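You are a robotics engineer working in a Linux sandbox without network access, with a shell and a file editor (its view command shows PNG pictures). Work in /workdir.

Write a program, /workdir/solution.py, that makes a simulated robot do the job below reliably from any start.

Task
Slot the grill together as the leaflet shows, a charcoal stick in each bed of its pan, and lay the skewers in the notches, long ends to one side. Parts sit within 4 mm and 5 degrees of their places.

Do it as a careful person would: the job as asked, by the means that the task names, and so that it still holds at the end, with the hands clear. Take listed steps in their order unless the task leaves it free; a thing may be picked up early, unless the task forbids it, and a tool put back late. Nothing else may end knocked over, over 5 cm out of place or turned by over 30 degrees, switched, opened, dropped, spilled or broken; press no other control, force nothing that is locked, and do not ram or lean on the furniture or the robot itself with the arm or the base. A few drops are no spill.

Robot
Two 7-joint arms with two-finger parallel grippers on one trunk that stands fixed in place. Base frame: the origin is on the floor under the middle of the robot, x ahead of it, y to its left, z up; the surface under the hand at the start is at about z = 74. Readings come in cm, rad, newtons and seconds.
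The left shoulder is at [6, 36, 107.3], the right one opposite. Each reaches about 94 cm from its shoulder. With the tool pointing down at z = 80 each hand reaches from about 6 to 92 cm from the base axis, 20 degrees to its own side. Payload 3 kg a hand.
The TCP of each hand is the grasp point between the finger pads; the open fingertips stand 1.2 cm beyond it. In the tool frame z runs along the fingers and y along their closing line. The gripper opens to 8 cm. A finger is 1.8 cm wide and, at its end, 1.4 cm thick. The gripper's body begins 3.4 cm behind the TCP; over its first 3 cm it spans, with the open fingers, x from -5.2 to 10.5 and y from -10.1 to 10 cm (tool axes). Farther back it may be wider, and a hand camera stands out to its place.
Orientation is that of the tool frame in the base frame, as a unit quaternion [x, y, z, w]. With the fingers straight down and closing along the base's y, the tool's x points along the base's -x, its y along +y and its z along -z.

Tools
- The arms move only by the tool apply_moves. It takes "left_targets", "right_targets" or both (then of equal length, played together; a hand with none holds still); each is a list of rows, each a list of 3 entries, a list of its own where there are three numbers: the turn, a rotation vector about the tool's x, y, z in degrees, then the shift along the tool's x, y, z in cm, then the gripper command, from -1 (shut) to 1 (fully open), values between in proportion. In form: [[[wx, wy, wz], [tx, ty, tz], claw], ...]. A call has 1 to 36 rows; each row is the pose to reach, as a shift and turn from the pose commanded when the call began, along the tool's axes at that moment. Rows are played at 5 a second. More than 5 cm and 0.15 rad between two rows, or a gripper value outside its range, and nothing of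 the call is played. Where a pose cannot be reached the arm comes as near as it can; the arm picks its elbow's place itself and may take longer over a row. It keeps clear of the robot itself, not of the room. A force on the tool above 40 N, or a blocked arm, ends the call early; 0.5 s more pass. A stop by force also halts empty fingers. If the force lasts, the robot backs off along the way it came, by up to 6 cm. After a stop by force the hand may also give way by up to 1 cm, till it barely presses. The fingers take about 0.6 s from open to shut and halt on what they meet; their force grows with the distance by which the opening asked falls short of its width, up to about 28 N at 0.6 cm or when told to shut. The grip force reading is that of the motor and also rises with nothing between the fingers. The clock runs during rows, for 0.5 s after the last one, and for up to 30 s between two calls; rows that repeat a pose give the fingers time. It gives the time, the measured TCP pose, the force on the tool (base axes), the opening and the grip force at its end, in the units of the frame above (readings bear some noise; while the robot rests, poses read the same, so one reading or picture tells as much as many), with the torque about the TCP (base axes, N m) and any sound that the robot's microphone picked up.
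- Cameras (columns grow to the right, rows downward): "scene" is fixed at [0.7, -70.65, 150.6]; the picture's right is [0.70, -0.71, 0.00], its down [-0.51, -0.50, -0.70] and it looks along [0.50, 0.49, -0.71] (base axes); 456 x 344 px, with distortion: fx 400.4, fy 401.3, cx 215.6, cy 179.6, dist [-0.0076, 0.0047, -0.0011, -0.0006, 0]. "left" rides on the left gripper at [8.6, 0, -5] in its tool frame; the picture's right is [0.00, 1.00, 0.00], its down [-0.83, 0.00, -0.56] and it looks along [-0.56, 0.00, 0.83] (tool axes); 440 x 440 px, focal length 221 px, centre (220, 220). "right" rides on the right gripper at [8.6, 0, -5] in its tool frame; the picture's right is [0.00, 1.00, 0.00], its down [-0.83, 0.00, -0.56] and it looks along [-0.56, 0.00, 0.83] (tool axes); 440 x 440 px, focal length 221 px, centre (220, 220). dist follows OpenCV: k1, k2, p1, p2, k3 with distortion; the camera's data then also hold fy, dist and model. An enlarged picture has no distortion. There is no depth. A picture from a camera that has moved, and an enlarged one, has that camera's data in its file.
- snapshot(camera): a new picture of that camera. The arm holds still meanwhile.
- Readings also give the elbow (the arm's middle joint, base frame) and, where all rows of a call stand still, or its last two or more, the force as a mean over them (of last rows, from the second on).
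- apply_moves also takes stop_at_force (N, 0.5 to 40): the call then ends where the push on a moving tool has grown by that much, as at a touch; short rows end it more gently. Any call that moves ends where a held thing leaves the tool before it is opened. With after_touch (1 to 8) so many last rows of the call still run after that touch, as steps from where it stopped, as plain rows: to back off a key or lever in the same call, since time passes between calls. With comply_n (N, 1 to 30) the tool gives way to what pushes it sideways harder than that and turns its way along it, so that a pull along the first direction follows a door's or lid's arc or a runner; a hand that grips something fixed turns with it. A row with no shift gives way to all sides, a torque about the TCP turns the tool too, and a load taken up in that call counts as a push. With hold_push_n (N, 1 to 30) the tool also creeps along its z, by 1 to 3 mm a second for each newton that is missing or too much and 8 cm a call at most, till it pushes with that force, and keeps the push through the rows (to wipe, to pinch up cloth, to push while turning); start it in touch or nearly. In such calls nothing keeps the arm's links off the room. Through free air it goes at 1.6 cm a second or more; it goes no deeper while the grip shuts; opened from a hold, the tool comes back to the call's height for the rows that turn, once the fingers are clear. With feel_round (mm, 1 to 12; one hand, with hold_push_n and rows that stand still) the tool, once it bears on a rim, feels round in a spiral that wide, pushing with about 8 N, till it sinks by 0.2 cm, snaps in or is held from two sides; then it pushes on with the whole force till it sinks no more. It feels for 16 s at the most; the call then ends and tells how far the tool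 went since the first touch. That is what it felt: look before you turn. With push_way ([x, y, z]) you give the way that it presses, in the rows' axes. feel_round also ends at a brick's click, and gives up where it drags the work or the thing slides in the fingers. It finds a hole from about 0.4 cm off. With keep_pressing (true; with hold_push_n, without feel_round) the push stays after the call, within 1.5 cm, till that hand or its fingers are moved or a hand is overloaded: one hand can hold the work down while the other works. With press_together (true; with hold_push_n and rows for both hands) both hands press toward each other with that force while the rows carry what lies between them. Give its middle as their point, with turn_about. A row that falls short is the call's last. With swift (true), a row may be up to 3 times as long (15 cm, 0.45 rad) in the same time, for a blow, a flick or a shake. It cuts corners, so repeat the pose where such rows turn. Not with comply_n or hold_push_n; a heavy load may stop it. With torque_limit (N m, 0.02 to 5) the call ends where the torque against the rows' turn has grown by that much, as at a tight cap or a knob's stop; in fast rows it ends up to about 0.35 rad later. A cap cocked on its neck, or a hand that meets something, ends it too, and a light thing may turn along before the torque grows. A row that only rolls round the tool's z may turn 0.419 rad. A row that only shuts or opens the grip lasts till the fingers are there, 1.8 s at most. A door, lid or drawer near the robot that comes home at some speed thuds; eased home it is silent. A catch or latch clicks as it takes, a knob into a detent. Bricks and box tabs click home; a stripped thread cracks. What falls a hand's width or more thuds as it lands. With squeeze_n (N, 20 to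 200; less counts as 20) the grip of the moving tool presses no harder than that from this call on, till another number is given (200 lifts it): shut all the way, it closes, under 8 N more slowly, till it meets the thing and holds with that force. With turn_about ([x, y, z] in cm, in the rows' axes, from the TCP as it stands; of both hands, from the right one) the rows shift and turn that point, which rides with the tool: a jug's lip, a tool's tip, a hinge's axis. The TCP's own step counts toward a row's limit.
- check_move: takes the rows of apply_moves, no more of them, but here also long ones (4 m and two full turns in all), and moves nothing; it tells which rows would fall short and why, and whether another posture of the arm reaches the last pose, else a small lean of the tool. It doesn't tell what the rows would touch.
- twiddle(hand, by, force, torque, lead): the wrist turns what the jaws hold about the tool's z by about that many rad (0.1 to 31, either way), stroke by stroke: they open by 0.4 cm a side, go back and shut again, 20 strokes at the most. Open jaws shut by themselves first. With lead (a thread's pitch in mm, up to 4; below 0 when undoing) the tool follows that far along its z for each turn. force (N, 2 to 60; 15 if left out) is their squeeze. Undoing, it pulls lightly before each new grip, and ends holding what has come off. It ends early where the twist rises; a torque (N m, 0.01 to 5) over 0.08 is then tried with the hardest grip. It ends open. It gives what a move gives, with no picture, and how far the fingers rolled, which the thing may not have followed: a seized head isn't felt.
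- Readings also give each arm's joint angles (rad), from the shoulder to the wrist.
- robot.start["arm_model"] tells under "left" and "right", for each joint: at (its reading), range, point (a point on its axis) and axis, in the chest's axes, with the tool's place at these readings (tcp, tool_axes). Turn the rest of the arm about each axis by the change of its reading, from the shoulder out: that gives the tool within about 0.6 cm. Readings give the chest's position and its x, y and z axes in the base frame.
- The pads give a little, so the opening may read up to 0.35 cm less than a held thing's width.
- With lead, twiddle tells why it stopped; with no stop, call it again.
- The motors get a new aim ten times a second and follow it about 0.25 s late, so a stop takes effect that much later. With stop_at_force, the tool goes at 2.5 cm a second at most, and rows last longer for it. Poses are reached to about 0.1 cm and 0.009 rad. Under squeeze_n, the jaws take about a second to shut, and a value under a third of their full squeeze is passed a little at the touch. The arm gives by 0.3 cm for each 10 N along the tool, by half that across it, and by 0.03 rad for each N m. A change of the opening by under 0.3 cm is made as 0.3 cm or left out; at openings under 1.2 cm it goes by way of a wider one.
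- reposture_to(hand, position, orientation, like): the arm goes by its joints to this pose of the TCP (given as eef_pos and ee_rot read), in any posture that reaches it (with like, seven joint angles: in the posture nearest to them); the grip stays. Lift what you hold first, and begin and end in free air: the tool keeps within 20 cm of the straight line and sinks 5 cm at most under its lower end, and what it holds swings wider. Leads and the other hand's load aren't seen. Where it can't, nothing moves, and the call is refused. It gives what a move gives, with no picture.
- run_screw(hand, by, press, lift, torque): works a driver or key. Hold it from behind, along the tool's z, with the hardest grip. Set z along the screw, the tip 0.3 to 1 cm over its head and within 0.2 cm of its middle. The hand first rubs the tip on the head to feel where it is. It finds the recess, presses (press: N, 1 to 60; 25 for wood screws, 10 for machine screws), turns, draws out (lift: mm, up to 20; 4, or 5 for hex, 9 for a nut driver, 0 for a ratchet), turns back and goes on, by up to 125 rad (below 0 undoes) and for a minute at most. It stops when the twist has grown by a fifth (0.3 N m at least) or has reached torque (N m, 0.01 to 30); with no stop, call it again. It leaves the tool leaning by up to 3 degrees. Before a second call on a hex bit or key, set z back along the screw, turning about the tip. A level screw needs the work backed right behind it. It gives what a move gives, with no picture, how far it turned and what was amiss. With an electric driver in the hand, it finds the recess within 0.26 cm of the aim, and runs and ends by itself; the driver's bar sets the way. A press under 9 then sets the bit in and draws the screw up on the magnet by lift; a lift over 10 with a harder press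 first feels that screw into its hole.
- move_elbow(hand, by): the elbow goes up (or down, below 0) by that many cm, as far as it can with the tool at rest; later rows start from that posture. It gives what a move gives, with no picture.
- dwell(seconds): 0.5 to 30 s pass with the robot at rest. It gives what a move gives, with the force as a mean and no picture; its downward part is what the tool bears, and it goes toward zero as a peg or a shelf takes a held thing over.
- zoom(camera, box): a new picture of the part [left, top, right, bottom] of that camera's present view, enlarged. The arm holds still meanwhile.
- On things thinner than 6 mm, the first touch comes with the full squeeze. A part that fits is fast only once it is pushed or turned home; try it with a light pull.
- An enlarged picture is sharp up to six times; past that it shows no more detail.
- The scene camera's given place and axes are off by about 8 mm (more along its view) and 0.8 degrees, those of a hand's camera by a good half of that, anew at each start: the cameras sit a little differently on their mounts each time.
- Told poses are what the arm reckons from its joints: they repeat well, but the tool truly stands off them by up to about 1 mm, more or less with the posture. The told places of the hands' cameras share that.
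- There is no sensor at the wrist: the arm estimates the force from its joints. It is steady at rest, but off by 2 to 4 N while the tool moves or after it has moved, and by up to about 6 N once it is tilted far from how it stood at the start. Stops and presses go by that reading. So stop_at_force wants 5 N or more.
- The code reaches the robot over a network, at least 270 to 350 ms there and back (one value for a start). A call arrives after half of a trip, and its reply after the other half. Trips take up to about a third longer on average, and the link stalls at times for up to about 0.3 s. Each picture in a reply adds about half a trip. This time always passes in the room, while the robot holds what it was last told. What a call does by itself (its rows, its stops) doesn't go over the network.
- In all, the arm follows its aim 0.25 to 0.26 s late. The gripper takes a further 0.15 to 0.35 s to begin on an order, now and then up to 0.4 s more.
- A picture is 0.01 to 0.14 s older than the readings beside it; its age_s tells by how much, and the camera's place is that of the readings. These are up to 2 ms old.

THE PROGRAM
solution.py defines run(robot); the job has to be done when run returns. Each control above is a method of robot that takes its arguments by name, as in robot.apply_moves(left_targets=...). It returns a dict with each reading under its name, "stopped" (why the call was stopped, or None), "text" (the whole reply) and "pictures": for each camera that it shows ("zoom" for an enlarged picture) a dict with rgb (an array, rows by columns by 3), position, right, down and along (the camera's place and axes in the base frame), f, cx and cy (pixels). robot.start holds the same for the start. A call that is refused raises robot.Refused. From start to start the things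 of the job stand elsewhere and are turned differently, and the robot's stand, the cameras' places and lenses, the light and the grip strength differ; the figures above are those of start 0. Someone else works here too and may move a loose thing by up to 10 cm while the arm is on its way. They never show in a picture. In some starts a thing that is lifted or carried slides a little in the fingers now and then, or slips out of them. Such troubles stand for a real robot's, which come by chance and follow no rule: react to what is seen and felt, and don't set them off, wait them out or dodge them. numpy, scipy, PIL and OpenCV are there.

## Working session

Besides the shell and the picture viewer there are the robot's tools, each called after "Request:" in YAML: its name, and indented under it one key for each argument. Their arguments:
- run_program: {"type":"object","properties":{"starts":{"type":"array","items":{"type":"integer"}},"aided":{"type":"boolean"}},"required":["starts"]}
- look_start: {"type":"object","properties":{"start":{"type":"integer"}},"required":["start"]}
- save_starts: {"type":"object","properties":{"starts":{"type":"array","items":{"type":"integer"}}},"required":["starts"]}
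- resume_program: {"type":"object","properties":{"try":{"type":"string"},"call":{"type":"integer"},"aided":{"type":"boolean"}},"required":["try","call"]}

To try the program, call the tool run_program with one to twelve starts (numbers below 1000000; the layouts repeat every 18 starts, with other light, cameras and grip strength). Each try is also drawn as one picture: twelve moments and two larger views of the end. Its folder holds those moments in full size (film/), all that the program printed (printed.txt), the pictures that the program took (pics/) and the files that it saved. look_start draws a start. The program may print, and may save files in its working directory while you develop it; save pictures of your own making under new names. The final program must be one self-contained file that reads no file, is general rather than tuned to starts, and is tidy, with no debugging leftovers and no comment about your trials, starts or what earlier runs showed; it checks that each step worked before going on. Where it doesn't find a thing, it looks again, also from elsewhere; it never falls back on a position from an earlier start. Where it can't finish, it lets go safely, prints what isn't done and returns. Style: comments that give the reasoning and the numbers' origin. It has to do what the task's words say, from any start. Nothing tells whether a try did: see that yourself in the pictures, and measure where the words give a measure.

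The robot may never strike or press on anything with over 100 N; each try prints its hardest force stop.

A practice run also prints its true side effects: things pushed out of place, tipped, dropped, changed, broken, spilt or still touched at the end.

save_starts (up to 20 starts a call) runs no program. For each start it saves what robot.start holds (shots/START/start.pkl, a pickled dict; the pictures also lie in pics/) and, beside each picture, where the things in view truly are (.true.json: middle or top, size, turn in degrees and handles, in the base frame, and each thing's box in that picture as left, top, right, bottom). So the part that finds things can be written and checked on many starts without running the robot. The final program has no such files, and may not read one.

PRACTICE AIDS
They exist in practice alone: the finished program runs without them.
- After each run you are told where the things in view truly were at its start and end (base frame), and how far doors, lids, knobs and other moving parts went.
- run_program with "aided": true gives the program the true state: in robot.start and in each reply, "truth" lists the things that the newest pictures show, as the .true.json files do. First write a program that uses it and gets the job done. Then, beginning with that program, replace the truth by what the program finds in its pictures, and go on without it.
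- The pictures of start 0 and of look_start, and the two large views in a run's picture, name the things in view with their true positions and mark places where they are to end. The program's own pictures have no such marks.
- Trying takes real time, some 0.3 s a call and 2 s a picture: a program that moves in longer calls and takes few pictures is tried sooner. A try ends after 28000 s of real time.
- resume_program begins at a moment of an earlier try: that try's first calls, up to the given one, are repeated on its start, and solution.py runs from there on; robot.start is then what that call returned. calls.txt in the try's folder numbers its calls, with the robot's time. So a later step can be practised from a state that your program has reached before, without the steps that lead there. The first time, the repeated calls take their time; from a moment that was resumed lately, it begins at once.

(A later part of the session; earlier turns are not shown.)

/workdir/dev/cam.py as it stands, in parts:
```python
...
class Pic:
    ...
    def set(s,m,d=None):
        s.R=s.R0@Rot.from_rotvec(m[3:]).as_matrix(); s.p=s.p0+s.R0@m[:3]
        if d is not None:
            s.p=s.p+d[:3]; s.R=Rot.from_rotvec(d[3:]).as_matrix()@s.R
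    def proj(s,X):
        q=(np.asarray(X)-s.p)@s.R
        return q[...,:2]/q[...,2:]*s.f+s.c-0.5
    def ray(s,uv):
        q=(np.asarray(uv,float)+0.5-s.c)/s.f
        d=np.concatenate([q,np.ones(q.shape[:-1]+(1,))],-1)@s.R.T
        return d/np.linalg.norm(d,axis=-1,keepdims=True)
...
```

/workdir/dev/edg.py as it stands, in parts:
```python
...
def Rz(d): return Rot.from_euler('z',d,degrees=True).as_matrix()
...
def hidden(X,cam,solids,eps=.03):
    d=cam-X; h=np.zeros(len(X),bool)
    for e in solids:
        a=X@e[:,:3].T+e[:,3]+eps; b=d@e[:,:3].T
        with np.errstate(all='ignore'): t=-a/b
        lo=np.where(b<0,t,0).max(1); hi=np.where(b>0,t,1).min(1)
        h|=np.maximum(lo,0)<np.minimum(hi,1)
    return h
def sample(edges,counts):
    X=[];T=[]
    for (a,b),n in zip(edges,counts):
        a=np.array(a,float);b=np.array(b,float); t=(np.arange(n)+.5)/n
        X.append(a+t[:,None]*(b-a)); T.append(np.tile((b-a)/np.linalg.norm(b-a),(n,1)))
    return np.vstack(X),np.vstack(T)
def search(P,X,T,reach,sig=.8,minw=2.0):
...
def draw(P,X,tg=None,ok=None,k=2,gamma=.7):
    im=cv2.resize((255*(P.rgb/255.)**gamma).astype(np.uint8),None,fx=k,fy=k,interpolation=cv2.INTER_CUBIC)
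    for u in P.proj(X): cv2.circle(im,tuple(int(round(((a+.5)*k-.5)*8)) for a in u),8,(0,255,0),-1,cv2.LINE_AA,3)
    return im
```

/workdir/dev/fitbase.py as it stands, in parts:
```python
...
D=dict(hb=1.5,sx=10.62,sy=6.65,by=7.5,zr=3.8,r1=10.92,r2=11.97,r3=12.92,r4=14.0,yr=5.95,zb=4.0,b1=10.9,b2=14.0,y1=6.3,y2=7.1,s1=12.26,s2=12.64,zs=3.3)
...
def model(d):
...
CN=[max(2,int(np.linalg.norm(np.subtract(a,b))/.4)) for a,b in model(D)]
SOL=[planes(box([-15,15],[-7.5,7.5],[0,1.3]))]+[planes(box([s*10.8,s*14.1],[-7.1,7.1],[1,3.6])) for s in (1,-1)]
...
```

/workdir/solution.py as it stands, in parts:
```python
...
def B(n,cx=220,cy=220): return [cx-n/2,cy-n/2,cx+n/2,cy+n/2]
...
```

View /workdir/pics/a.png

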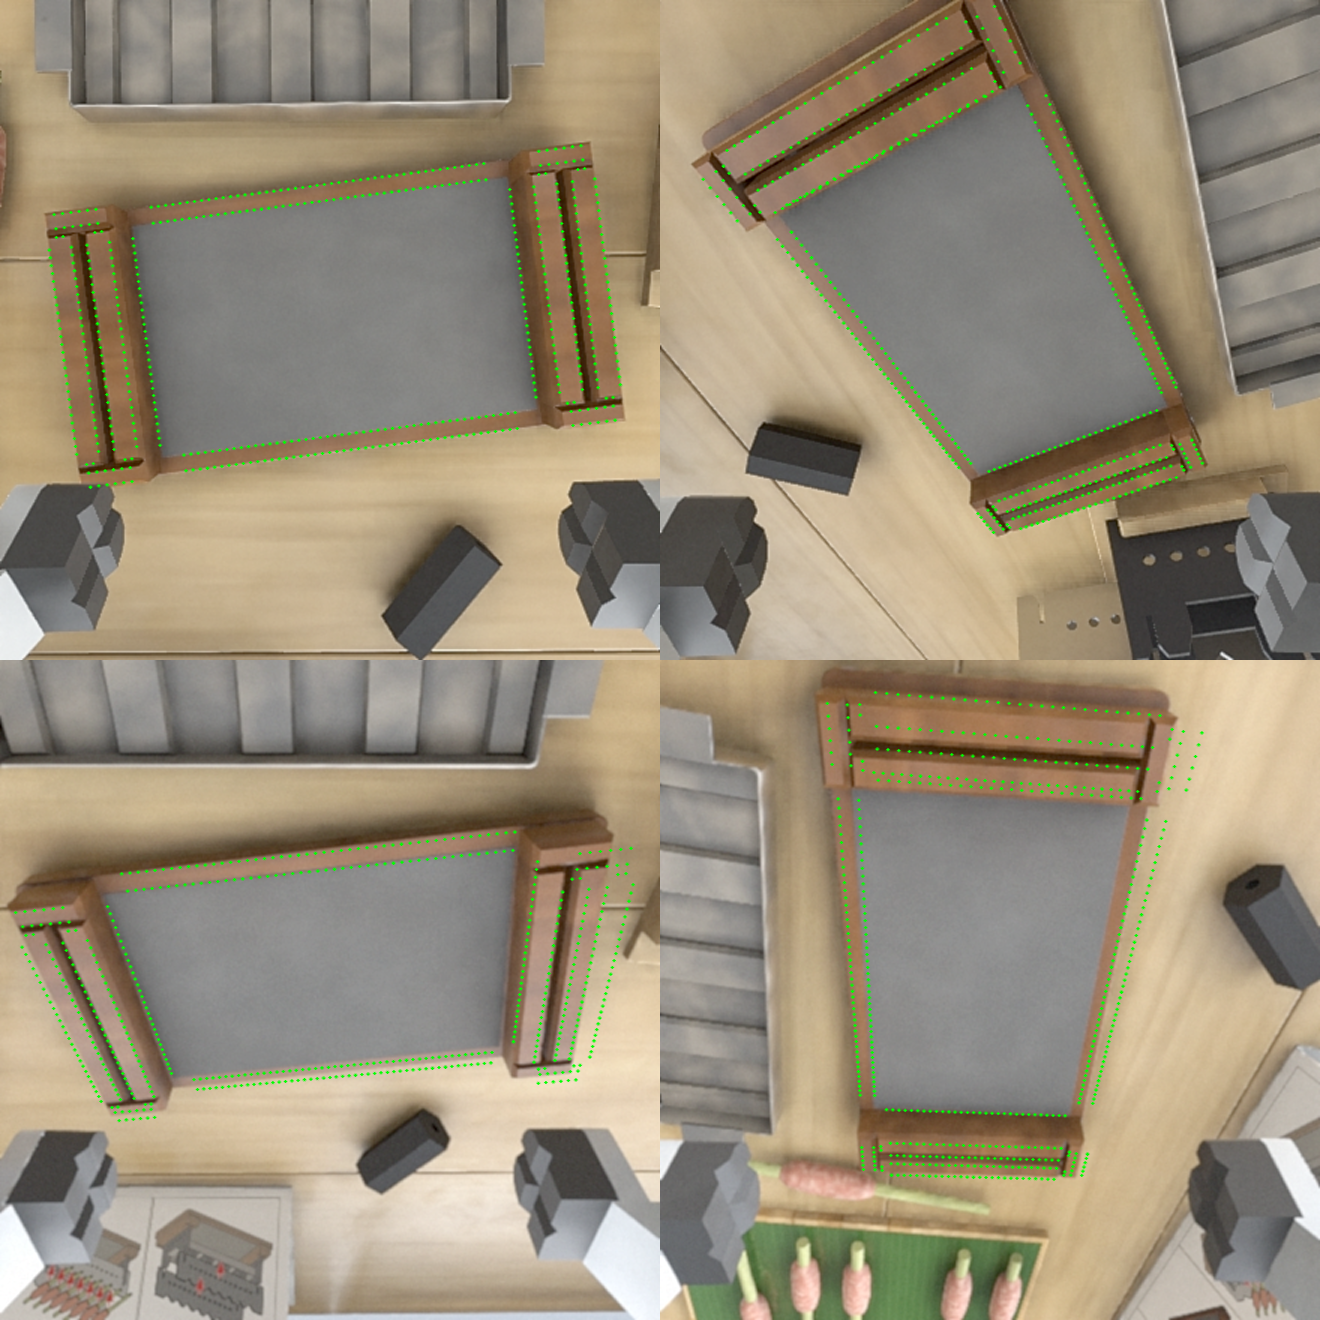

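```bash
cd /workdir; cat > dev/fing0.py <<'E'
import sys; sys.path.insert(0,'/workdir/dev')
from edg import *
r='runs/005_start4/'; m=np.load(r+'mount_left.npy')
a=np.arctan2(.5621,.8271)
# nominal mount: check the angle from the data
RM=np.array([[0,1,0],[-np.cos(a),0,-np.sin(a)],[-np.sin(a),0,np.cos(a)]]).T
print(np.degrees(a))
def tool(P): P.R0=RM; P.p0=np.array([8.6,0,-5.]); P.set(m); return P
A=tool(Pic(r+'pics/006_zoom.png')); B=tool(Pic(r+'pics/016_zoom.png'))
pk={'padBL':((647,140),(1056,578)),'padBR':((712,140),(1113,578)),'undFL':((692,206),(1069,641)),'undFR':((738,203),(1113,642)),'shTopO':((612,142),(1022,580)),'finTL':((662,58),(1032,496)),'padTL':((694,57),(1061,494)),'padTR':((753,57),(1113,495)),'shIn':((505,268),(975,709)),'knee':((540,271),(1018,711))}
for k,(u,v) in pk.items():
    u=np.array(u)-[440,0]; v=np.array(v)-[880,440]
    s=least_squares(lambda X:np.r_[A.proj(X-[0,4,0])-u,B.proj(X)-v],[0,-1,0.]); print(k,s.x.round(2),abs(s.fun).max().round(1))
for k,v,x in (('out',(908,706),1.05),('out2',(880,822),1.05),('far',(1024,722),-1.0)):
    d=B.ray(np.array(v)-[880,440]); print(k,(B.p+d*(x-B.p[0])/d[0]).round(2))
d=B.ray([220,392]); print([(B.p+d*(x-B.p[0])/d[0]).round(2) for x in (1,1.5,2)])
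E
python3 dev/fing0.py; python3 - <<'E'
import re,json,numpy as np,glob,pickle
from scipy.spatial.transform import Rotation as Rot
A=[]
for s in range(18):
    d=pickle.load(open(f'/workdir/shots/{s}/start.pkl','rb'))
    for h in('left','right'):
        R=Rot.from_quat(d[h+'_ee_rot']).as_matrix();p=d['pictures'][h]
        A.append(np.r_[R.T@(p['position']-d[h+'_eef_pos']),R.T@p['along']])
A=np.array(A); print(A[::2].mean(0),A[1::2].mean(0),A.std(0))
E
```

```text
34.200162084394634
padBL [ 1.06 -0.76 -0.57] 0.1
padBR [ 0.85  0.03 -0.44] 0.1
undFL [-0.66 -0.65 -0.59] 1.7
undFR [-0.72  0.04 -0.54] 0.3
shTopO [ 1.06 -1.23 -0.6 ] 0.1
finTL [ 1.06 -1.24  0.86] 0.1
padTL [ 0.99 -0.79  0.95] 0.6
padTR [0.76 0.07 1.12] 0.1
shIn [ 1.06 -1.59 -2.18] 1.5
knee [ 1.19 -1.07 -2.25] 1.0
out [ 1.05 -2.37 -2.15]
out2 [ 1.05 -2.34 -3.18]
far [-1.   -1.28 -1.54]
[array([ 1.  , -0.16, -3.25]), array([ 1.5 , -0.15, -3.37]), array([ 2.  , -0.15, -3.5 ])]
[ 8.61557137e+00 -4.19165849e-03 -5.01373111e+00 -5.62147016e-01
  3.38807635e-04  8.27045932e-01] [ 8.61059879e+00 -6.19514756e-03 -5.08193047e+00 -5.62339837e-01
  1.58090947e-04  8.26908839e-01] [0.04542691 0.04142958 0.04254263 0.00086002 0.00096395 0.00057122]
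```

```bash
cd /workdir; cat > dev/fitall.py <<'E'
import sys; sys.path.insert(0,'/workdir/dev')
from edg import *
exec(open('dev/fitbase.py').read().split('sets=[]')[0].split('import pickle')[1])
D.update({'hb': 1.62, 'sx': 10.54, 'sy': 6.51, 'by': 7.4, 'zr': 4, 'r1': 10.94, 'r2': 12.11, 'r3': 12.93, 'r4': 14.07, 'yr': 5.88, 'zb': 4, 'y1': 6.33, 'y2': 7.06})
a=np.radians(34.2)
RM=np.array([[0,1,0],[-np.cos(a),0,-np.sin(a)],[-np.sin(a),0,np.cos(a)]]).T
# finger edges: x, y outward from the pad's face, z
FE=np.array([[(.9,.08,-.48),(1.03,.68,-.56)],   # pad side, lower edge
 [(1.05,.77,-.45),(1.0,.79,.8)],                # pad / finger
 [(.8,.1,1.1),(.95,.7,1.0)],                    # pad tip
 [(1.06,1.23,-.45),(1.06,1.24,.75)],            # finger's back
 [(-.72,.08,-.54),(-.68,.58,-.58)],             # pad underside far edge
 [(1.06,1.33,-.74),(1.05,2.27,-2.02)],          # shaft outer
 [(-.7,.7,-.68),(-.95,1.2,-1.45)],              # shaft inner far
 [(1.05,2.37,-2.25),(1.05,2.35,-3.0)],          # root outer
 ])
PALM=np.array([1.5,-3.37])
def fmodel(fe,palm,op):
    E=[[(p[0],s*(p[1]+op/2),p[2]) for p in e] for s in (1,-1) for e in fe]
    E.append([(palm[0],-5,palm[1]),(palm[0],5,palm[1])])
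    return sample(E,[8]*(2*len(fe))+[40])
sets=[]
for run in ('runs/005_start4','runs/005_start12'):
    fs=sorted(glob.glob(run+'/pics/*.png'))[3:]
    for h,o in (('left',0),('right',16)):
        F=[Pic(f) for f in fs[o+1:o+7]]
        for P in F: P.R0=RM; P.p0=np.array([8.6,0,-5.])
        sets.append(dict(run=run,h=h,P=[Pic(f) for f in fs[o+7:o+16]],F=F,k=len(sets)//2,m=np.load(f'{run}/mount_{h}.npy')))
OPI=[0,0,0,0,1,2]; OP=np.array([8.,3,0])
# the mount from the fingers alone
def fitf(S,m,reaches):
    for reach in reaches:
        obs=[]
        for P,oi in zip(S['F'],OPI):
            if P.f>800 and reach>5: continue
            P.set(m); X,T=fmodel(FE,PALM,OP[oi]); tg,n,ok=search(P,X,T,reach,minw=3); obs.append((P,X[ok],tg[ok],n[ok]))
        def f(m):
            for o in obs:o[0].set(m)
            return np.concatenate([((P.proj(X)-tg)*n).sum(1) for P,X,tg,n in obs]+[m/[.5,.5,.5,.01,.01,.01]])
        s=least_squares(f,m,loss='cauchy',f_scale=max(.6,reach/5),x_scale='jac'); m=s.x
    return m,np.median(abs(s.fun))
S=sets[1]; best=[]
for dx in (-.6,0,.6):
    for dy in (-.6,0,.6):
        best.append(fitf(S,np.array([dx,dy,0,0,0,0.]),(30,20,12,8,5,4)))
S['m']=min(best,key=lambda b:b[1])[0]; print(S['m'])
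def world(X,p): return X@Rz(p[2]).T+[p[0],p[1],74]
x=np.r_[54.97,-3.46,-83.12,55.6,2.56,-87.98,np.concatenate([S['m'] for S in sets]),[D[k] for k in names],FE.ravel(),PALM,np.tile(OP,4)]; x0=x.copy()
i1=30+len(names); i2=i1+FE.size; i3=i2+2
sig=np.r_[np.full(len(names),.3),np.full(FE.size+2,.15),np.tile([.005,.02,.005],4)]
def setup(x):
    X,T=sample(model(dict(zip(names,x[30:i1]))),CN)
    for i,S in enumerate(sets):
        for P in S['P']+S['F']: P.set(x[6+6*i:12+6*i])
    return X,T,[[fmodel(x[i1:i2].reshape(-1,2,3),x[i2:i3],op) for op in x[i3+3*i:i3+3*i+3]] for i in range(4)]
for it,reach in enumerate([6,5,4,3,2.5,2,2]):
    X,T,FM=setup(x); obs=[]; fo=[]
    for i,S in enumerate(sets):
        p=x[3*S['k']:3*S['k']+3]
        for P in S['P']:
            cam=(P.p-[p[0],p[1],74])@Rz(p[2]); vis=~hidden(X,cam,SOL)
            if reach>4: vis&=abs(X[:,0])<10.7
            tg,n,ok=search(P,world(X,p),T@Rz(p[2]).T,reach); ok&=vis
            obs.append((S['k'],P,ok,tg[ok],n[ok]))
        for P,oi in zip(S['F'],OPI):
            tg,n,ok=search(P,*FM[i][oi],reach*1.5*P.f/540,minw=3); fo.append((i,oi,P,ok,tg[ok],n[ok]))
    def f(xx):
        X,_,FM=setup(xx)
        W=[world(X,xx[3*k:3*k+3]) for k in (0,1)]
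        return np.concatenate([((P.proj(W[k][ok])-tg)*n).sum(1)*.6 for k,P,ok,tg,n in obs]+[(xx[30:]-x0[30:])/sig*.5]+[((P.proj(FM[i][oi][0][ok])-tg)*n).sum(1) for i,oi,P,ok,tg,n in fo])
    s=least_squares(f,x,loss='cauchy',f_scale=max(.5,reach/5),x_scale='jac',max_nfev=8); x=s.x
    nf=sum(len(o[4]) for o in fo); print(reach,len(s.fun),np.median(abs(s.fun[:-nf])).round(3),np.median(abs(s.fun[-nf:])).round(3))
print(x[:6].round(2)); print({k:float(round(v,2)) for k,v in zip(names,x[30:])})
FE=x[i1:i2].reshape(-1,2,3); PALM=x[i2:i3]; print(FE.round(3).tolist(),PALM.round(3),x[i3:].round(3))
np.save('dev/finger.npy',x[i1:i3])
X,T,FM=setup(x)
ims=[draw(sets[1]['P'][1],world(X,x[:3]),k=1.5),draw(sets[1]['F'][0],FM[1][0][0],k=1.5),draw(sets[2]['F'][4],FM[2][1][0],k=1.5),draw(sets[3]['F'][5],FM[3][2][0],k=1.5)]
Image.fromarray(np.vstack([np.hstack(ims[:2]),np.hstack(ims[2:])])).save('pics/a.png')
for i,S in enumerate(sets):
    m=x[6+6*i:12+6*i]; print(S['run'],S['h'],m[:3].round(3),np.degrees(m[3:]).round(3)); np.save(f"{S['run']}/mount_{S['h']}.npy",m)
    m,e=fitf(S,m,(3,2)); print('      fingers alone',m[:3].round(3),np.degrees(m[3:]).round(3),e)
E
time python3 dev/fitall.py
```

```text
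[-0.55646618  0.34852418 -0.57388205 -0.00892552  0.02063022 -0.00520766]
6 10266 0.243 0.997
5 10113 0.245 0.528
4 20085 0.237 0.543
3 19737 0.217 0.453
2.5 19571 0.218 0.375
2 19440 0.215 0.359
2 19440 0.215 0.359
[ 54.97  -3.47 -82.97  55.6    2.57 -87.82]
{'hb': 1.67, 'sx': 10.53, 'sy': 6.49, 'by': 7.38, 'zr': 4.0, 'r1': 10.91, 'r2': 12.09, 'r3': 12.9, 'r4': 14.05, 'yr': 5.89, 'zb': 4.02, 'b1': 10.9, 'b2': 14.0, 'y1': 6.31, 'y2': 7.05, 's1': 12.26, 's2': 12.64, 'zs': 3.3}
[[[-6.619, -0.984, -4.582], [1.094, -0.764, -0.442]], [[1.097, 0.803, -0.442], [1.092, 0.808, 0.826]], [[0.837, 3.019, 1.146], [0.92, 1.212, 1.033]], [[2.402, 0.755, -0.233], [1.64, 0.999, 1.309]], [[-1.102, 1188.715, -2.116], [-0.861, 27.007, -0.687]], [[1.125, 1.361, -0.56], [1.22, 2.254, -2.057]], [[-0.657, 0.706, -0.669], [-0.724, 1.194, -1.513]], [[0.692, 2.355, 0.283], [0.557, 2.63, -3.905]]] [ 1.61  -3.383] [ 7.95200000e+00  3.07400000e+00 -2.10000000e-02  7.84900000e+00
  3.30300000e+00  1.40000000e-01  7.99500000e+00  8.31006105e+10
 -1.00000000e-03  7.90500000e+00  3.07600000e+00  2.00000000e-03]
runs/005_start4 left [-0.14   0.472  0.408] [-0.004 -0.194  0.351]
      fingers alone [-0.141  0.481  0.374] [ 0.244 -0.144  0.431] 0.19731793311277337
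runs/005_start4 right [-0.368  0.483 -0.426] [-0.024  1.474  0.09 ]
      fingers alone [-0.421  0.578 -0.426] [ 0.598  1.611 -0.021] 0.5725377926962987
runs/005_start12 left [-0.263 -0.058 -0.14 ] [-0.497  0.266  0.214]
      fingers alone [-0.271 -0.025 -0.151] [-0.25   0.304  0.202] 0.22740255149159316
runs/005_start12 right [-0.16  -0.175 -0.036] [ 0.363  0.415 -0.434]
      fingers alone [-0.165 -0.301 -0.05 ] [-0.269  0.452 -0.45 ] 0.3453677781965707
real	0m22.544s
user	0m26.784s
sys	0m0.685s
```

View /workdir/pics/a.png

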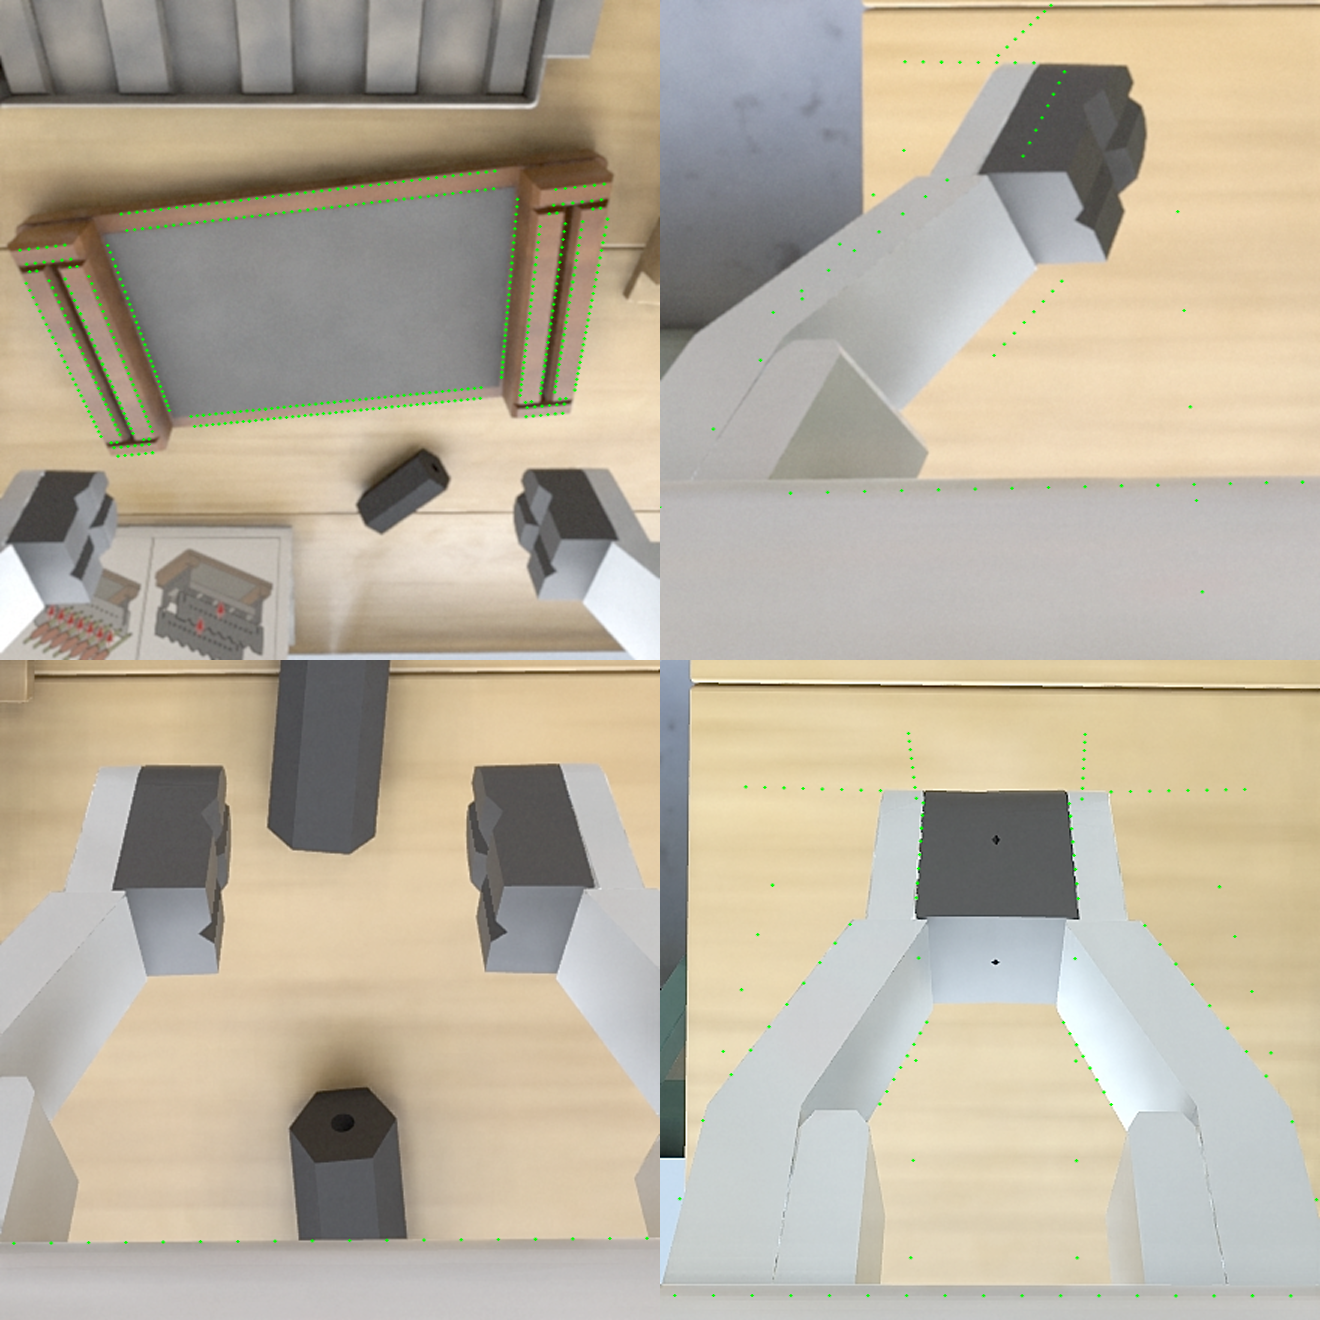

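```bash
cd /workdir; cat >> dev/edg.py <<'E'

def profiles(P,X,T,reach):
    uv=P.proj(X); t=P.proj(X+T*.01)-uv; t/=np.linalg.norm(t,axis=1,keepdims=True); n=np.c_[-t[:,1],t[:,0]]
    s=np.arange(-reach-3,reach+3.01,.5); k=np.arange(-2,3)*1.5
    q=(uv[:,None,None]+s[None,:,None,None]*n[:,None,None]+k[None,None,:,None]*t[:,None,None]).astype(np.float32)
    if not hasattr(P,'g'): P.g=(np.sqrt(P.rgb/255.)*255).astype(np.float32)
    v=cv2.remap(P.g,q[...,0].reshape(len(X),-1),q[...,1].reshape(len(X),-1),cv2.INTER_LINEAR,borderMode=cv2.BORDER_REPLICATE).reshape(len(X),len(s),len(k),3).mean(2)
    g=np.linalg.norm(gaussian_filter1d(v,1.6,axis=1,order=1),axis=2)*2
    return uv,n,s,g
def anneal(J,s,g,sig,rng=np.random.default_rng(0),N=1500):
    g=g/(g+6)
    part=rng.normal(size=(N*2,len(sig)))*sig
    C=J.T@J/len(J); r=np.arange(len(J))
    for blur in (6,4,2.5,1.5,1,.6):
        G=gaussian_filter1d(g,blur*2,axis=1)
        idx=np.clip(np.rint((part@J.T-s[0])*2).astype(int),0,len(s)-1)
        sc=G[r,idx].mean(1)-.001*((part/sig)**2).sum(1)
        top=part[np.argsort(-sc)[:N//15]]
        L=np.linalg.cholesky(np.linalg.inv(C/(blur*.35)**2+np.diag(4/sig**2)))
        part=np.vstack([top,np.repeat(top,14,0)+rng.normal(size=(len(top)*14,len(sig)))@L.T])
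    return top[0],sc.max()
def irls(f,x,x0,sig,scale,its=4,step=None):
    step=sig*1e-3 if step is None else step
    for _ in range(its):
        r=f(x); J=np.array([(f(x+np.eye(len(x))[i]*step[i])-r)/step[i] for i in range(len(x))]).T
        d=np.zeros(len(x))
        for _ in range(6):
            w=1/(1+((r+J@d)/scale)**2)/scale**2
            H=J.T@(J*w[:,None])+np.diag(1/sig**2)
            d=-np.linalg.solve(H,J.T@(w*r)+(x-x0)/sig**2)
        x=x+d
    return x,f(x),np.sqrt(np.diag(np.linalg.inv(H)))
E
python3 - <<'E'
s=open('/workdir/dev/fitall.py').read()
a=s.index('# the mount from the fingers alone'); b=s.index('def world')
s=s[:a]+'''
SIG=np.array([.35,.35,.35,.006,.006,.006])
def coarse(S):
    m=np.zeros(6)
    for reach in (70,25):
        Js=[];gs=[]
        for P,oi in zip(S['F'],OPI):
            if P.f>800: continue
            P.set(m); X,T=fmodel(FE,PALM,OP[oi]); uv=P.proj(X); ok=((uv>0)&(uv<440)).all(1); X,T=X[ok],T[ok]
            uv,n,s,g=profiles(P,X,T,reach); J=[]
            for i in range(6): P.set(m+np.eye(6)[i]*1e-4); J.append(((P.proj(X)-uv)*n).sum(1)/1e-4)
            Js.append(np.array(J).T); gs.append(g)
        d,sc=anneal(np.vstack(Js),s,np.vstack(gs),SIG*(1 if reach>30 else .5)); m=m+d
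    return m,sc
def fitf(S,m,reaches):
    for reach in reaches:
        obs=[]
        for P,oi in zip(S['F'],OPI):
            P.set(m); X,T=fmodel(FE,PALM,OP[oi]); tg,n,ok=search(P,X,T,reach*P.f/540,minw=3); obs.append((P,X[ok],tg[ok],n[ok]))
        def f(m):
            for o in obs:o[0].set(m)
            return np.concatenate([((P.proj(X)-tg)*n).sum(1) for P,X,tg,n in obs])
        m,r,e=irls(f,m,np.zeros(6),SIG,max(.5,reach/5),2)
    return m,np.median(abs(r))
if os.path.exists('dev/finger2.npy'):
    v=np.load('dev/finger2.npy'); FE=v[:-2].reshape(-1,2,3); PALM=v[-2:]
for S in sets:
    m,sc=coarse(S); m,e=fitf(S,m,(6,4,3)); print('init',m[:3].round(3),np.degrees(m[3:]).round(3),sc,e); S['m']=m
'''+s[b:]
s=s.replace("+[(xx[30:]-x0[30:])/sig*.5]","").replace("s=least_squares(f,x,loss='cauchy',f_scale=max(.5,reach/5),x_scale='jac',max_nfev=8); x=s.x","x,r,err=irls(f,x,x0,np.r_[np.ones(6),np.tile(SIG,4),sig*.2],max(.4,reach/5),1)").replace('s.fun','r').replace('dev/finger.npy','dev/finger2.npy').replace('[6,5,4,3,2.5,2,2]','[8,6,6,5,5,4,3,2.5,2,2]')
open('/workdir/dev/fitall.py','w').write(s)
E
time python3 dev/fitall.py | tail -22;  python3 dev/fitall.py
```

```text
8 10495 0.211 0.313
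6 10542 0.207 0.286
6 10513 0.207 0.287
5 10528 0.202 0.274
5 10526 0.202 0.273
4 20594 0.208 0.273
3 20576 0.205 0.256
2.5 20527 0.202 0.24
2 20435 0.197 0.225
2 20424 0.196 0.229
[ 54.97  -3.48 -83.03  55.6    2.56 -87.81]
{'hb': 1.65, 'sx': 10.53, 'sy': 6.49, 'by': 7.39, 'zr': 4.0, 'r1': 10.91, 'r2': 12.09, 'r3': 12.89, 'r4': 14.04, 'yr': 5.87, 'zb': 4.01, 'b1': 10.9, 'b2': 14.0, 'y1': 6.31, 'y2': 7.04, 's1': 12.26, 's2': 12.64, 'zs': 3.3}
[[[1.019, 0.063, -0.535], [1.083, 0.673, -0.577]], [[1.023, 0.806, -0.45], [1.017, 0.811, 0.8]], [[0.779, 0.106, 1.112], [0.904, 0.713, 1.03]], [[1.011, 1.294, -0.451], [0.998, 1.294, 0.749]], [[-0.671, 0.078, -0.546], [-0.651, 0.579, -0.57]], [[1.043, 1.463, -0.664], [1.147, 2.254, -2.022]], [[-0.72, 0.717, -0.668], [-0.806, 1.191, -1.471]], [[1.166, 2.351, -2.253], [1.145, 2.359, -3.003]]] [ 1.599 -3.365] [ 8.000e+00  3.008e+00 -2.000e-03  7.998e+00  3.001e+00 -1.000e-03
  8.002e+00  3.000e+00  1.000e-03  8.000e+00  3.011e+00  1.000e-03]
runs/005_start4 left [-0.133  0.493  0.445] [ 0.035 -0.206  0.432]
      fingers alone [-0.148  0.501  0.446] [ 0.082 -0.123  0.414] 0.2001759073896342
runs/005_start4 right [ 0.162  0.456 -0.469] [-0.067  0.624  0.084]
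      fingers alone [ 0.164  0.452 -0.478] [-0.069  0.595  0.073] 0.2666708899616629
runs/005_start12 left [-0.266 -0.015 -0.084] [-0.43   0.269  0.204]
      fingers alone [-0.273 -0.002 -0.078] [-0.379  0.289  0.175] 0.16712440495293032
runs/005_start12 right [-0.153 -0.163 -0.079] [ 0.391  0.394 -0.426]
      fingers alone [-0.146 -0.169 -0.077] [ 0.35  0.37 -0.4 ] 0.18877477247312502
init [-0.148  0.501  0.447] [ 0.084 -0.122  0.412] 0.7009976934927769 0.22936102745000148
init [ 0.165  0.452 -0.478] [-0.068  0.592  0.074] 0.6399705061899156 0.2705648459172846
init [-0.272 -0.003 -0.078] [-0.384  0.281  0.177] 0.642346457652002 0.16900123571168157
init [-0.144 -0.168 -0.076] [ 0.353  0.359 -0.393] 0.6903467775615262 0.21267356286253183
8 10494 0.204 0.268
6 10479 0.205 0.257
6 10480 0.205 0.257
5 10488 0.202 0.249
5 10520 0.204 0.248
4 20565 0.207 0.256
3 20579 0.205 0.242
2.5 20525 0.201 0.228
2 20439 0.196 0.218
2 20428 0.195 0.215
[ 54.97  -3.48 -83.03  55.6    2.56 -87.81]
{'hb': 1.65, 'sx': 10.54, 'sy': 6.5, 'by': 7.39, 'zr': 4.0, 'r1': 10.92, 'r2': 12.09, 'r3': 12.9, 'r4': 14.04, 'yr': 5.87, 'zb': 4.01, 'b1': 10.9, 'b2': 14.0, 'y1': 6.32, 'y2': 7.04, 's1': 12.26, 's2': 12.64, 'zs': 3.3}
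[[[1.09, 0.06, -0.574], [1.113, 0.672, -0.591]], [[1.036, 0.807, -0.45], [1.033, 0.811, 0.8]], [[0.776, 0.108, 1.122], [0.891, 0.718, 1.047]], [[1.024, 1.295, -0.45], [1.012, 1.295, 0.749]], [[-0.628, 0.076, -0.567], [-0.618, 0.578, -0.585]], [[1.047, 1.466, -0.661], [1.172, 2.246, -2.024]], [[-0.709, 0.717, -0.669], [-0.781, 1.186, -1.476]], [[1.186, 2.35, -2.254], [1.166, 2.357, -3.003]]] [ 1.645 -3.377] [ 8.001e+00  3.008e+00 -2.000e-03  7.998e+00  3.001e+00 -1.000e-03
  8.002e+00  3.000e+00  1.000e-03  8.000e+00  3.011e+00  1.000e-03]
runs/005_start4 left [-0.134  0.48   0.433] [ 0.013 -0.206  0.43 ]
      fingers alone [-0.147  0.489  0.434] [ 0.067 -0.126  0.416] 0.19498858059844
runs/005_start4 right [ 0.161  0.442 -0.479] [-0.09   0.625  0.079]
      fingers alone [ 0.163  0.436 -0.487] [-0.107  0.596  0.07 ] 0.24892182939006066
runs/005_start12 left [-0.266 -0.027 -0.096] [-0.449  0.269  0.204]
      fingers alone [-0.273 -0.015 -0.091] [-0.397  0.289  0.176] 0.17741290278422348
runs/005_start12 right [-0.152 -0.176 -0.091] [ 0.372  0.392 -0.423]
      fingers alone [-0.146 -0.181 -0.09 ] [ 0.339  0.367 -0.397] 0.17370620787309377
real	0m12.804s
user	0m15.188s
sys	0m0.444s
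```

View /workdir/pics/a.png

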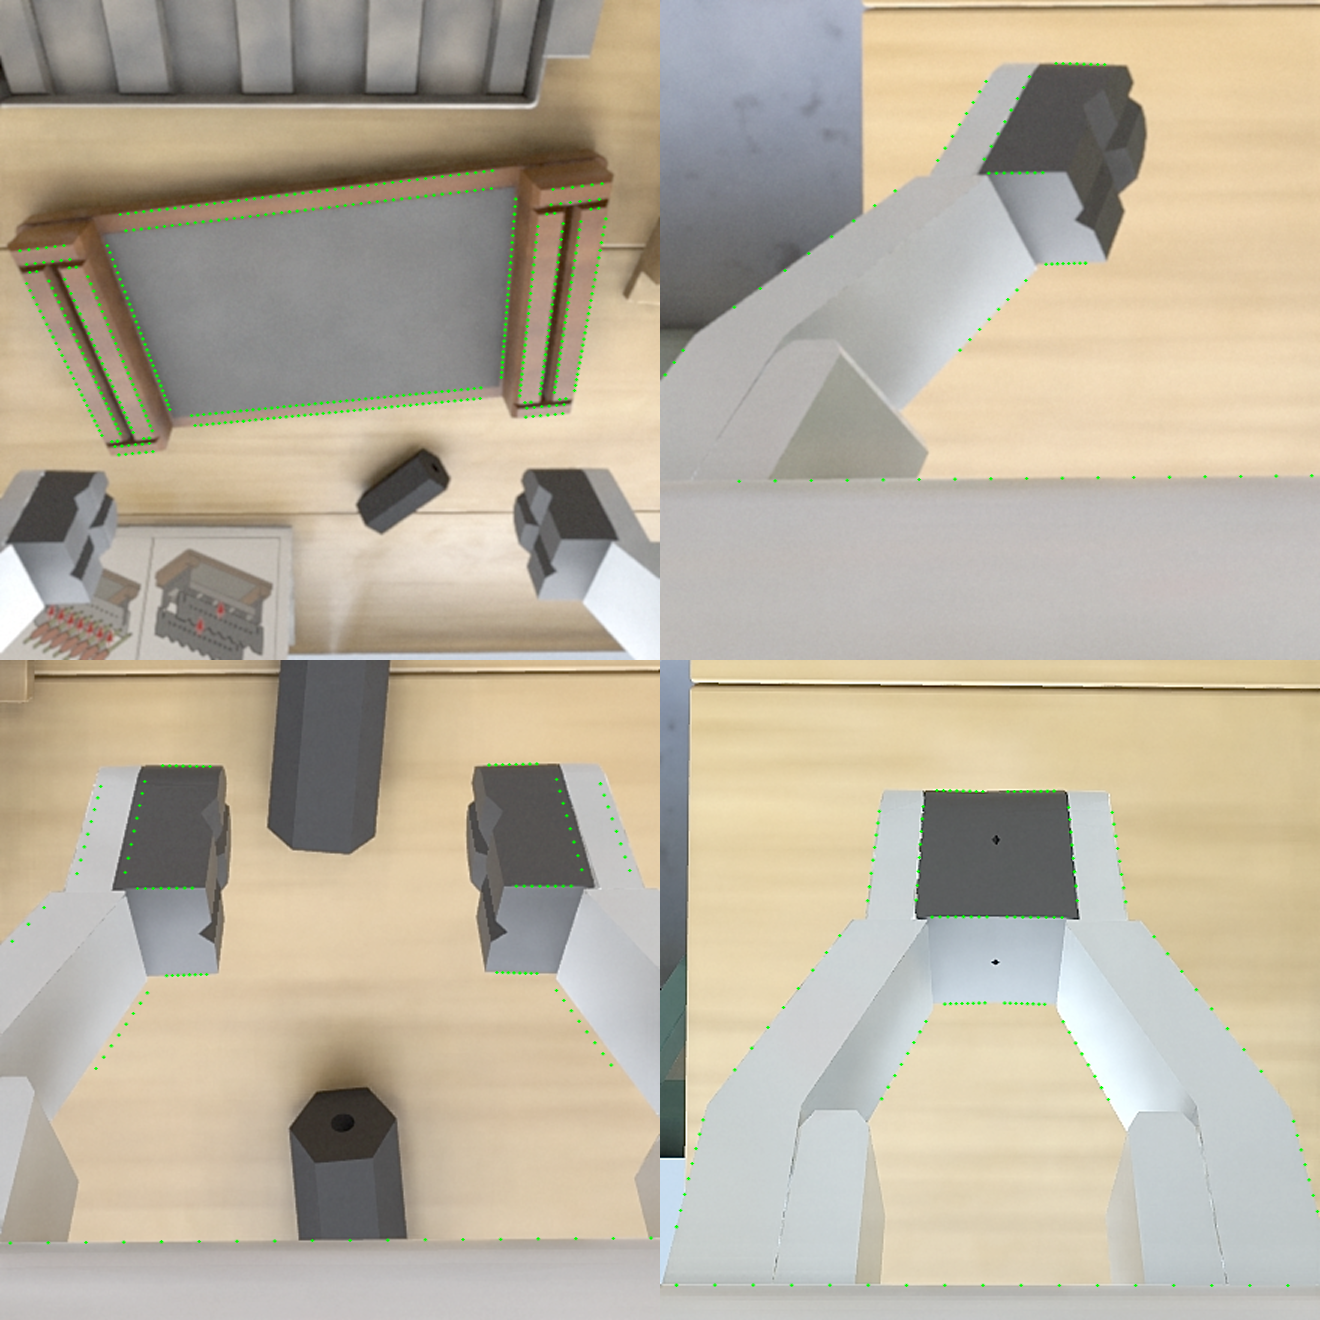

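```bash
cd /workdir; grep -n "open" runs/005_start12/printed.txt | sed -n 3,5p; cat > dev/lib1.py <<'E'
import numpy as np, pickle, json
from scipy.spatial.transform import Rotation as Rot
def down(yaw=0.0, pitch=0.0):
    return Rot.from_euler('z',yaw,degrees=True).as_matrix()@np.diag([-1.,1,-1])@Rot.from_euler('y',pitch,degrees=True).as_matrix()
CAM=np.array([8.6,0,-5.]); ALONG=np.array([-0.5621,0,0.8271])
def B(n,cx=220,cy=220): return [cx-n/2,cy-n/2,cx+n/2,cy+n/2]
class Arms:
    def __init__(s,robot):
        s.r=robot; s.last=robot.start; s.gap={'left':8.,'right':8.}; s.cmd={h:s.pose(h) for h in s.gap}; s.f=open('log.txt','w'); s.pics=[]
    def log(s,*a): print(*a,file=s.f,flush=True)
    def pose(s,h):
        return np.array(s.last[h+'_eef_pos'],float), Rot.from_quat(s.last[h+'_ee_rot']).as_matrix()
    def go(s,h,p=None,R=None,gap=None,step=4.5,hold=0,**kw):
        if R is None: R=s.cmd[h][1]
        if p is None: p=s.cmd[h][0]
        if gap is not None: s.gap[h]=gap
        p=np.array(p,float); p0,R0=s.cmd[h]
        d=R0.T@(p-p0); w=Rot.from_matrix(R0.T@R).as_rotvec()
        n=min(36-hold,max(1,int(np.ceil(max(np.linalg.norm(d)/step,np.linalg.norm(w)/.14)))))
        rows=[[list(np.degrees(w*k/n)),list(d*k/n),s.gap[h]/4-1] for k in range(1,n+1)]
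        s.last=L=s.r.apply_moves(**{h+'_targets':rows+rows[-1:]*hold},**kw)
        q,Q=s.pose(h); s.cmd[h]=(p,R)
        if L['stopped'] or np.linalg.norm(q-p)>.6: s.cmd[h]=(q,Q)
        extra=[l for l in L['text'].split('\n') if not l.startswith(('left_','right_','chest','time','left joints','right joints'))]
        s.log('t%.0f'%L['time'],h[0],np.round(p,2),'err',np.round(q-p,2),np.round(np.degrees(Rot.from_matrix(Q@R.T).as_rotvec()),2),L['stopped'] or '','F',L[h+'_contact_force'],'op',L[h+'_opening'],L[h+'_gripper_force'],extra or '')
        return L
    def up(s,h,dz,**kw): return s.go(h,s.cmd[h][0]+[0,0,dz],**kw)
    def pic(s,h,tag,box=None):
        r=s.r.snapshot(camera=h) if box is None else s.r.zoom(camera=h,box=box)
        P=list(r['pictures'].values())[0]; s.pics.append((tag,h,P,s.pose(h) if h!='scene' else None,s.cmd.get(h),s.last.get(h+'_opening')))
        pickle.dump(s.pics,open('pics.pkl','wb'))
    def look(s,h,target,dist,yaw,pitch):
        R=down(yaw,pitch); s.go(h,np.array(target)-R@ALONG*dist-R@CAM,R)
E
cat dev/lib1.py > solution.py; cat >> solution.py <<'E'
def pick(A,h,p,yaw,gap,tag,zup=97):
    p=np.array(p,float)
    A.go(h,[p[0],p[1],zup],down(yaw),gap=gap)
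    A.go(h,p+[0,0,6]); A.pic(h,tag+'_pre')
    A.go(h,p,stop_at_force=8,step=1)
    A.go(h,gap=0,hold=2)
    A.go(h,p+[0,0,3],step=1); A.go(h,[p[0],p[1],zup]); A.pic(h,tag+'_held')
def place(A,h,p,yaw,gap,tag,above,zup=97,over=.5):
    p=np.array(p,float)
    A.go(h,[p[0],p[1],zup],down(yaw),step=3)
    A.go(h,p+[0,0,above],step=2); A.pic(h,tag+'_over')
    A.go(h,p+[0,0,.6],stop_at_force=8,step=.3)
    A.go(h,p-[0,0,over],stop_at_force=5,step=.1)
    A.go(h,gap=gap,hold=2); A.up(h,6,step=2); A.pic(h,tag+'_done'); A.go(h,[p[0],p[1],zup])
def run(robot):
    A=Arms(robot)
    A.go('left',[45,45,105],down(0))
    for h in ('left','right'):
        A.pic(h,'f8a',[0,260,180,440]); A.pic(h,'f8b',[260,260,440,440]); A.go(h,gap=0,hold=3); A.pic(h,'f0',[130,260,310,440])
    h='right'
    pick(A,h,[60,6,81.8],0,1.8,'e1'); place(A,h,[65.5,-27.5,82.6],0,1.8,'e1',3.4)
    pick(A,h,[60,10,81.8],0,1.8,'e2'); place(A,h,[65.5,-2.5,82.6],0,1.8,'e2',3.4)
    pick(A,h,[45.05,-15,76.25],-90,2,'pan'); place(A,h,[61.55,-15,82.65],-90,1.2,'pan',6.5)
    pick(A,h,[71.2,5.2,75.9],-78,5.2,'c1'); place(A,h,[65.5,-23.5,82.45],0,4.0,'c1',4,over=.2)
    A.go(h,[45,-40,100],down(0)); h='left'
    pick(A,h,[60.3,32.9,75.9],-13,5.2,'c2'); place(A,h,[65.5,-12.1,82.45],0,4.0,'c2',4,over=.2)
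    A.go(h,[45,45,105],down(0)); h='right'
    pick(A,h,[60,14,80.2],0,1.8,'s1'); place(A,h,[70,-15,86],-90,1.8,'s1',6)
    pick(A,h,[60,18,80.2],0,1.8,'s2'); place(A,h,[61,-15,86],-90,1.8,'s2',6)
    pick(A,h,[50.9,-48.3,76.4],-90,2.6,'k1'); place(A,h,[59.2,-15,87.95],180.01,1.7,'k1',3,over=.2)
    pick(A,h,[55.2,-48.3,76.4],90,2.6,'k2'); place(A,h,[59.2,-18.4,87.95],0,1.7,'k2',3,over=.2)
    A.go(h,gap=8); A.look(h,[65.5,-15,85],25,0,30); A.pic(h,'top',B(300))
    A.look(h,[65.5,-15,82],30,0,-15); A.pic(h,'side',B(260))
    A.look(h,[90,-32,88],30,0,-25); A.pic(h,'leaf'); A.pic(h,'leaf',B(140,130,170)); 
E
```

```text
3:go left [50 50 92] err [0.01 0.   0.  ] 0.14 None F [-2.5, -0.9, -0.1] open 7.99 t 6.0 []
4:go left [50 50 92] err [-0.06  0.02 -0.02] 0.13 None F [-1.4, -1.6, 0.1] open 3.04 t 10.0 []
5:go left [50 50 92] err [ 0.03 -0.05 -0.02] 0.13 None F [-1.9, -1.1, 0.7] open 0.0 t 13.9 []
```

Request:
run_program:
  starts: [13]

```text
start 13: the program ran to its end; ended at 296 s after 172 calls; force stops 0; side effects: none; picture: runs/006_start13/film.png
truly, at the start (base frame, cm): grill base middle [65.5, -15.0, 76.0], turned -90.0 degrees; grill end plate middle [60.0, 10.0, 79.8], turned -90.0 degrees; notched side plate middle [60.0, 18.0, 78.6], turned 0.0 degrees; grill end plate middle [60.0, 6.0, 79.8], turned -90.0 degrees; notched side plate middle [60.0, 14.0, 78.6], turned 0.0 degrees; charcoal pan middle [49.0, -15.0, 75.2], turned -90.0 degrees; charcoal stick middle [71.2, 5.2, 75.5], turned 12.0 degrees; charcoal stick middle [74.7, 32.0, 75.5], turned -116.0 degrees; charcoal stick middle [45.2, 25.1, 75.5], turned -51.0 degrees; charcoal stick middle [60.3, 32.9, 75.5], turned 77.0 degrees; pork skewer middle [40.1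, -42.9, 75.1], turned 20.0 degrees; pork skewer middle [50.9, -45.2, 76.1], turned 0.0 degrees; pork skewer middle [55.2, -45.2, 76.1], turned 0.0 degrees; pork skewer middle [59.5, -45.2, 76.1], turned 0.0 degrees; pork skewer middle [63.8, -45.2, 76.1], turned 0.0 degrees; pork skewer middle [68.1, -45.2, 76.1], turned 0.0 degrees
truly, at the end (base frame, cm): grill base middle [65.5, -15.0, 76.0], turned -90.0 degrees; grill end plate middle [65.5, -2.5, 80.6], turned -90.0 degrees; notched side plate middle [61.0, -15.0, 84.4], turned -90.0 degrees; grill end plate middle [65.5, -27.5, 80.6], turned -90.0 degrees; notched side plate middle [70.0, -15.0, 84.4], turned -90.0 degrees; charcoal pan middle [48.7, -15.0, 75.2], turned -90.0 degrees; charcoal stick middle [71.8, 5.3, 75.5], turned 12.0 degrees; charcoal stick middle [74.7, 32.0, 75.5], turned -116.0 degrees; charcoal stick middle [45.2, 25.1, 75.5], turned -51.0 degrees; charcoal stick middle [65.5, -12.2, 77.2], turned 90.0 degrees; pork skewer middle [40.1, -42.9, 75.1], turned 20.0 degrees; pork skewer middle [64.5, -21.4, 83.4], turned 92.0 degrees; pork skewer middle [55.2, -45.1, 76.1], turned 0.0 degrees; pork skewer middle [59.5, -45.2, 76.1], turned 0.0 degrees; pork skewer middle [63.8, -45.2, 76.1], turned 0.0 degrees; pork skewer middle [68.1, -45.2, 76.1], turned 0.0 degrees
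```

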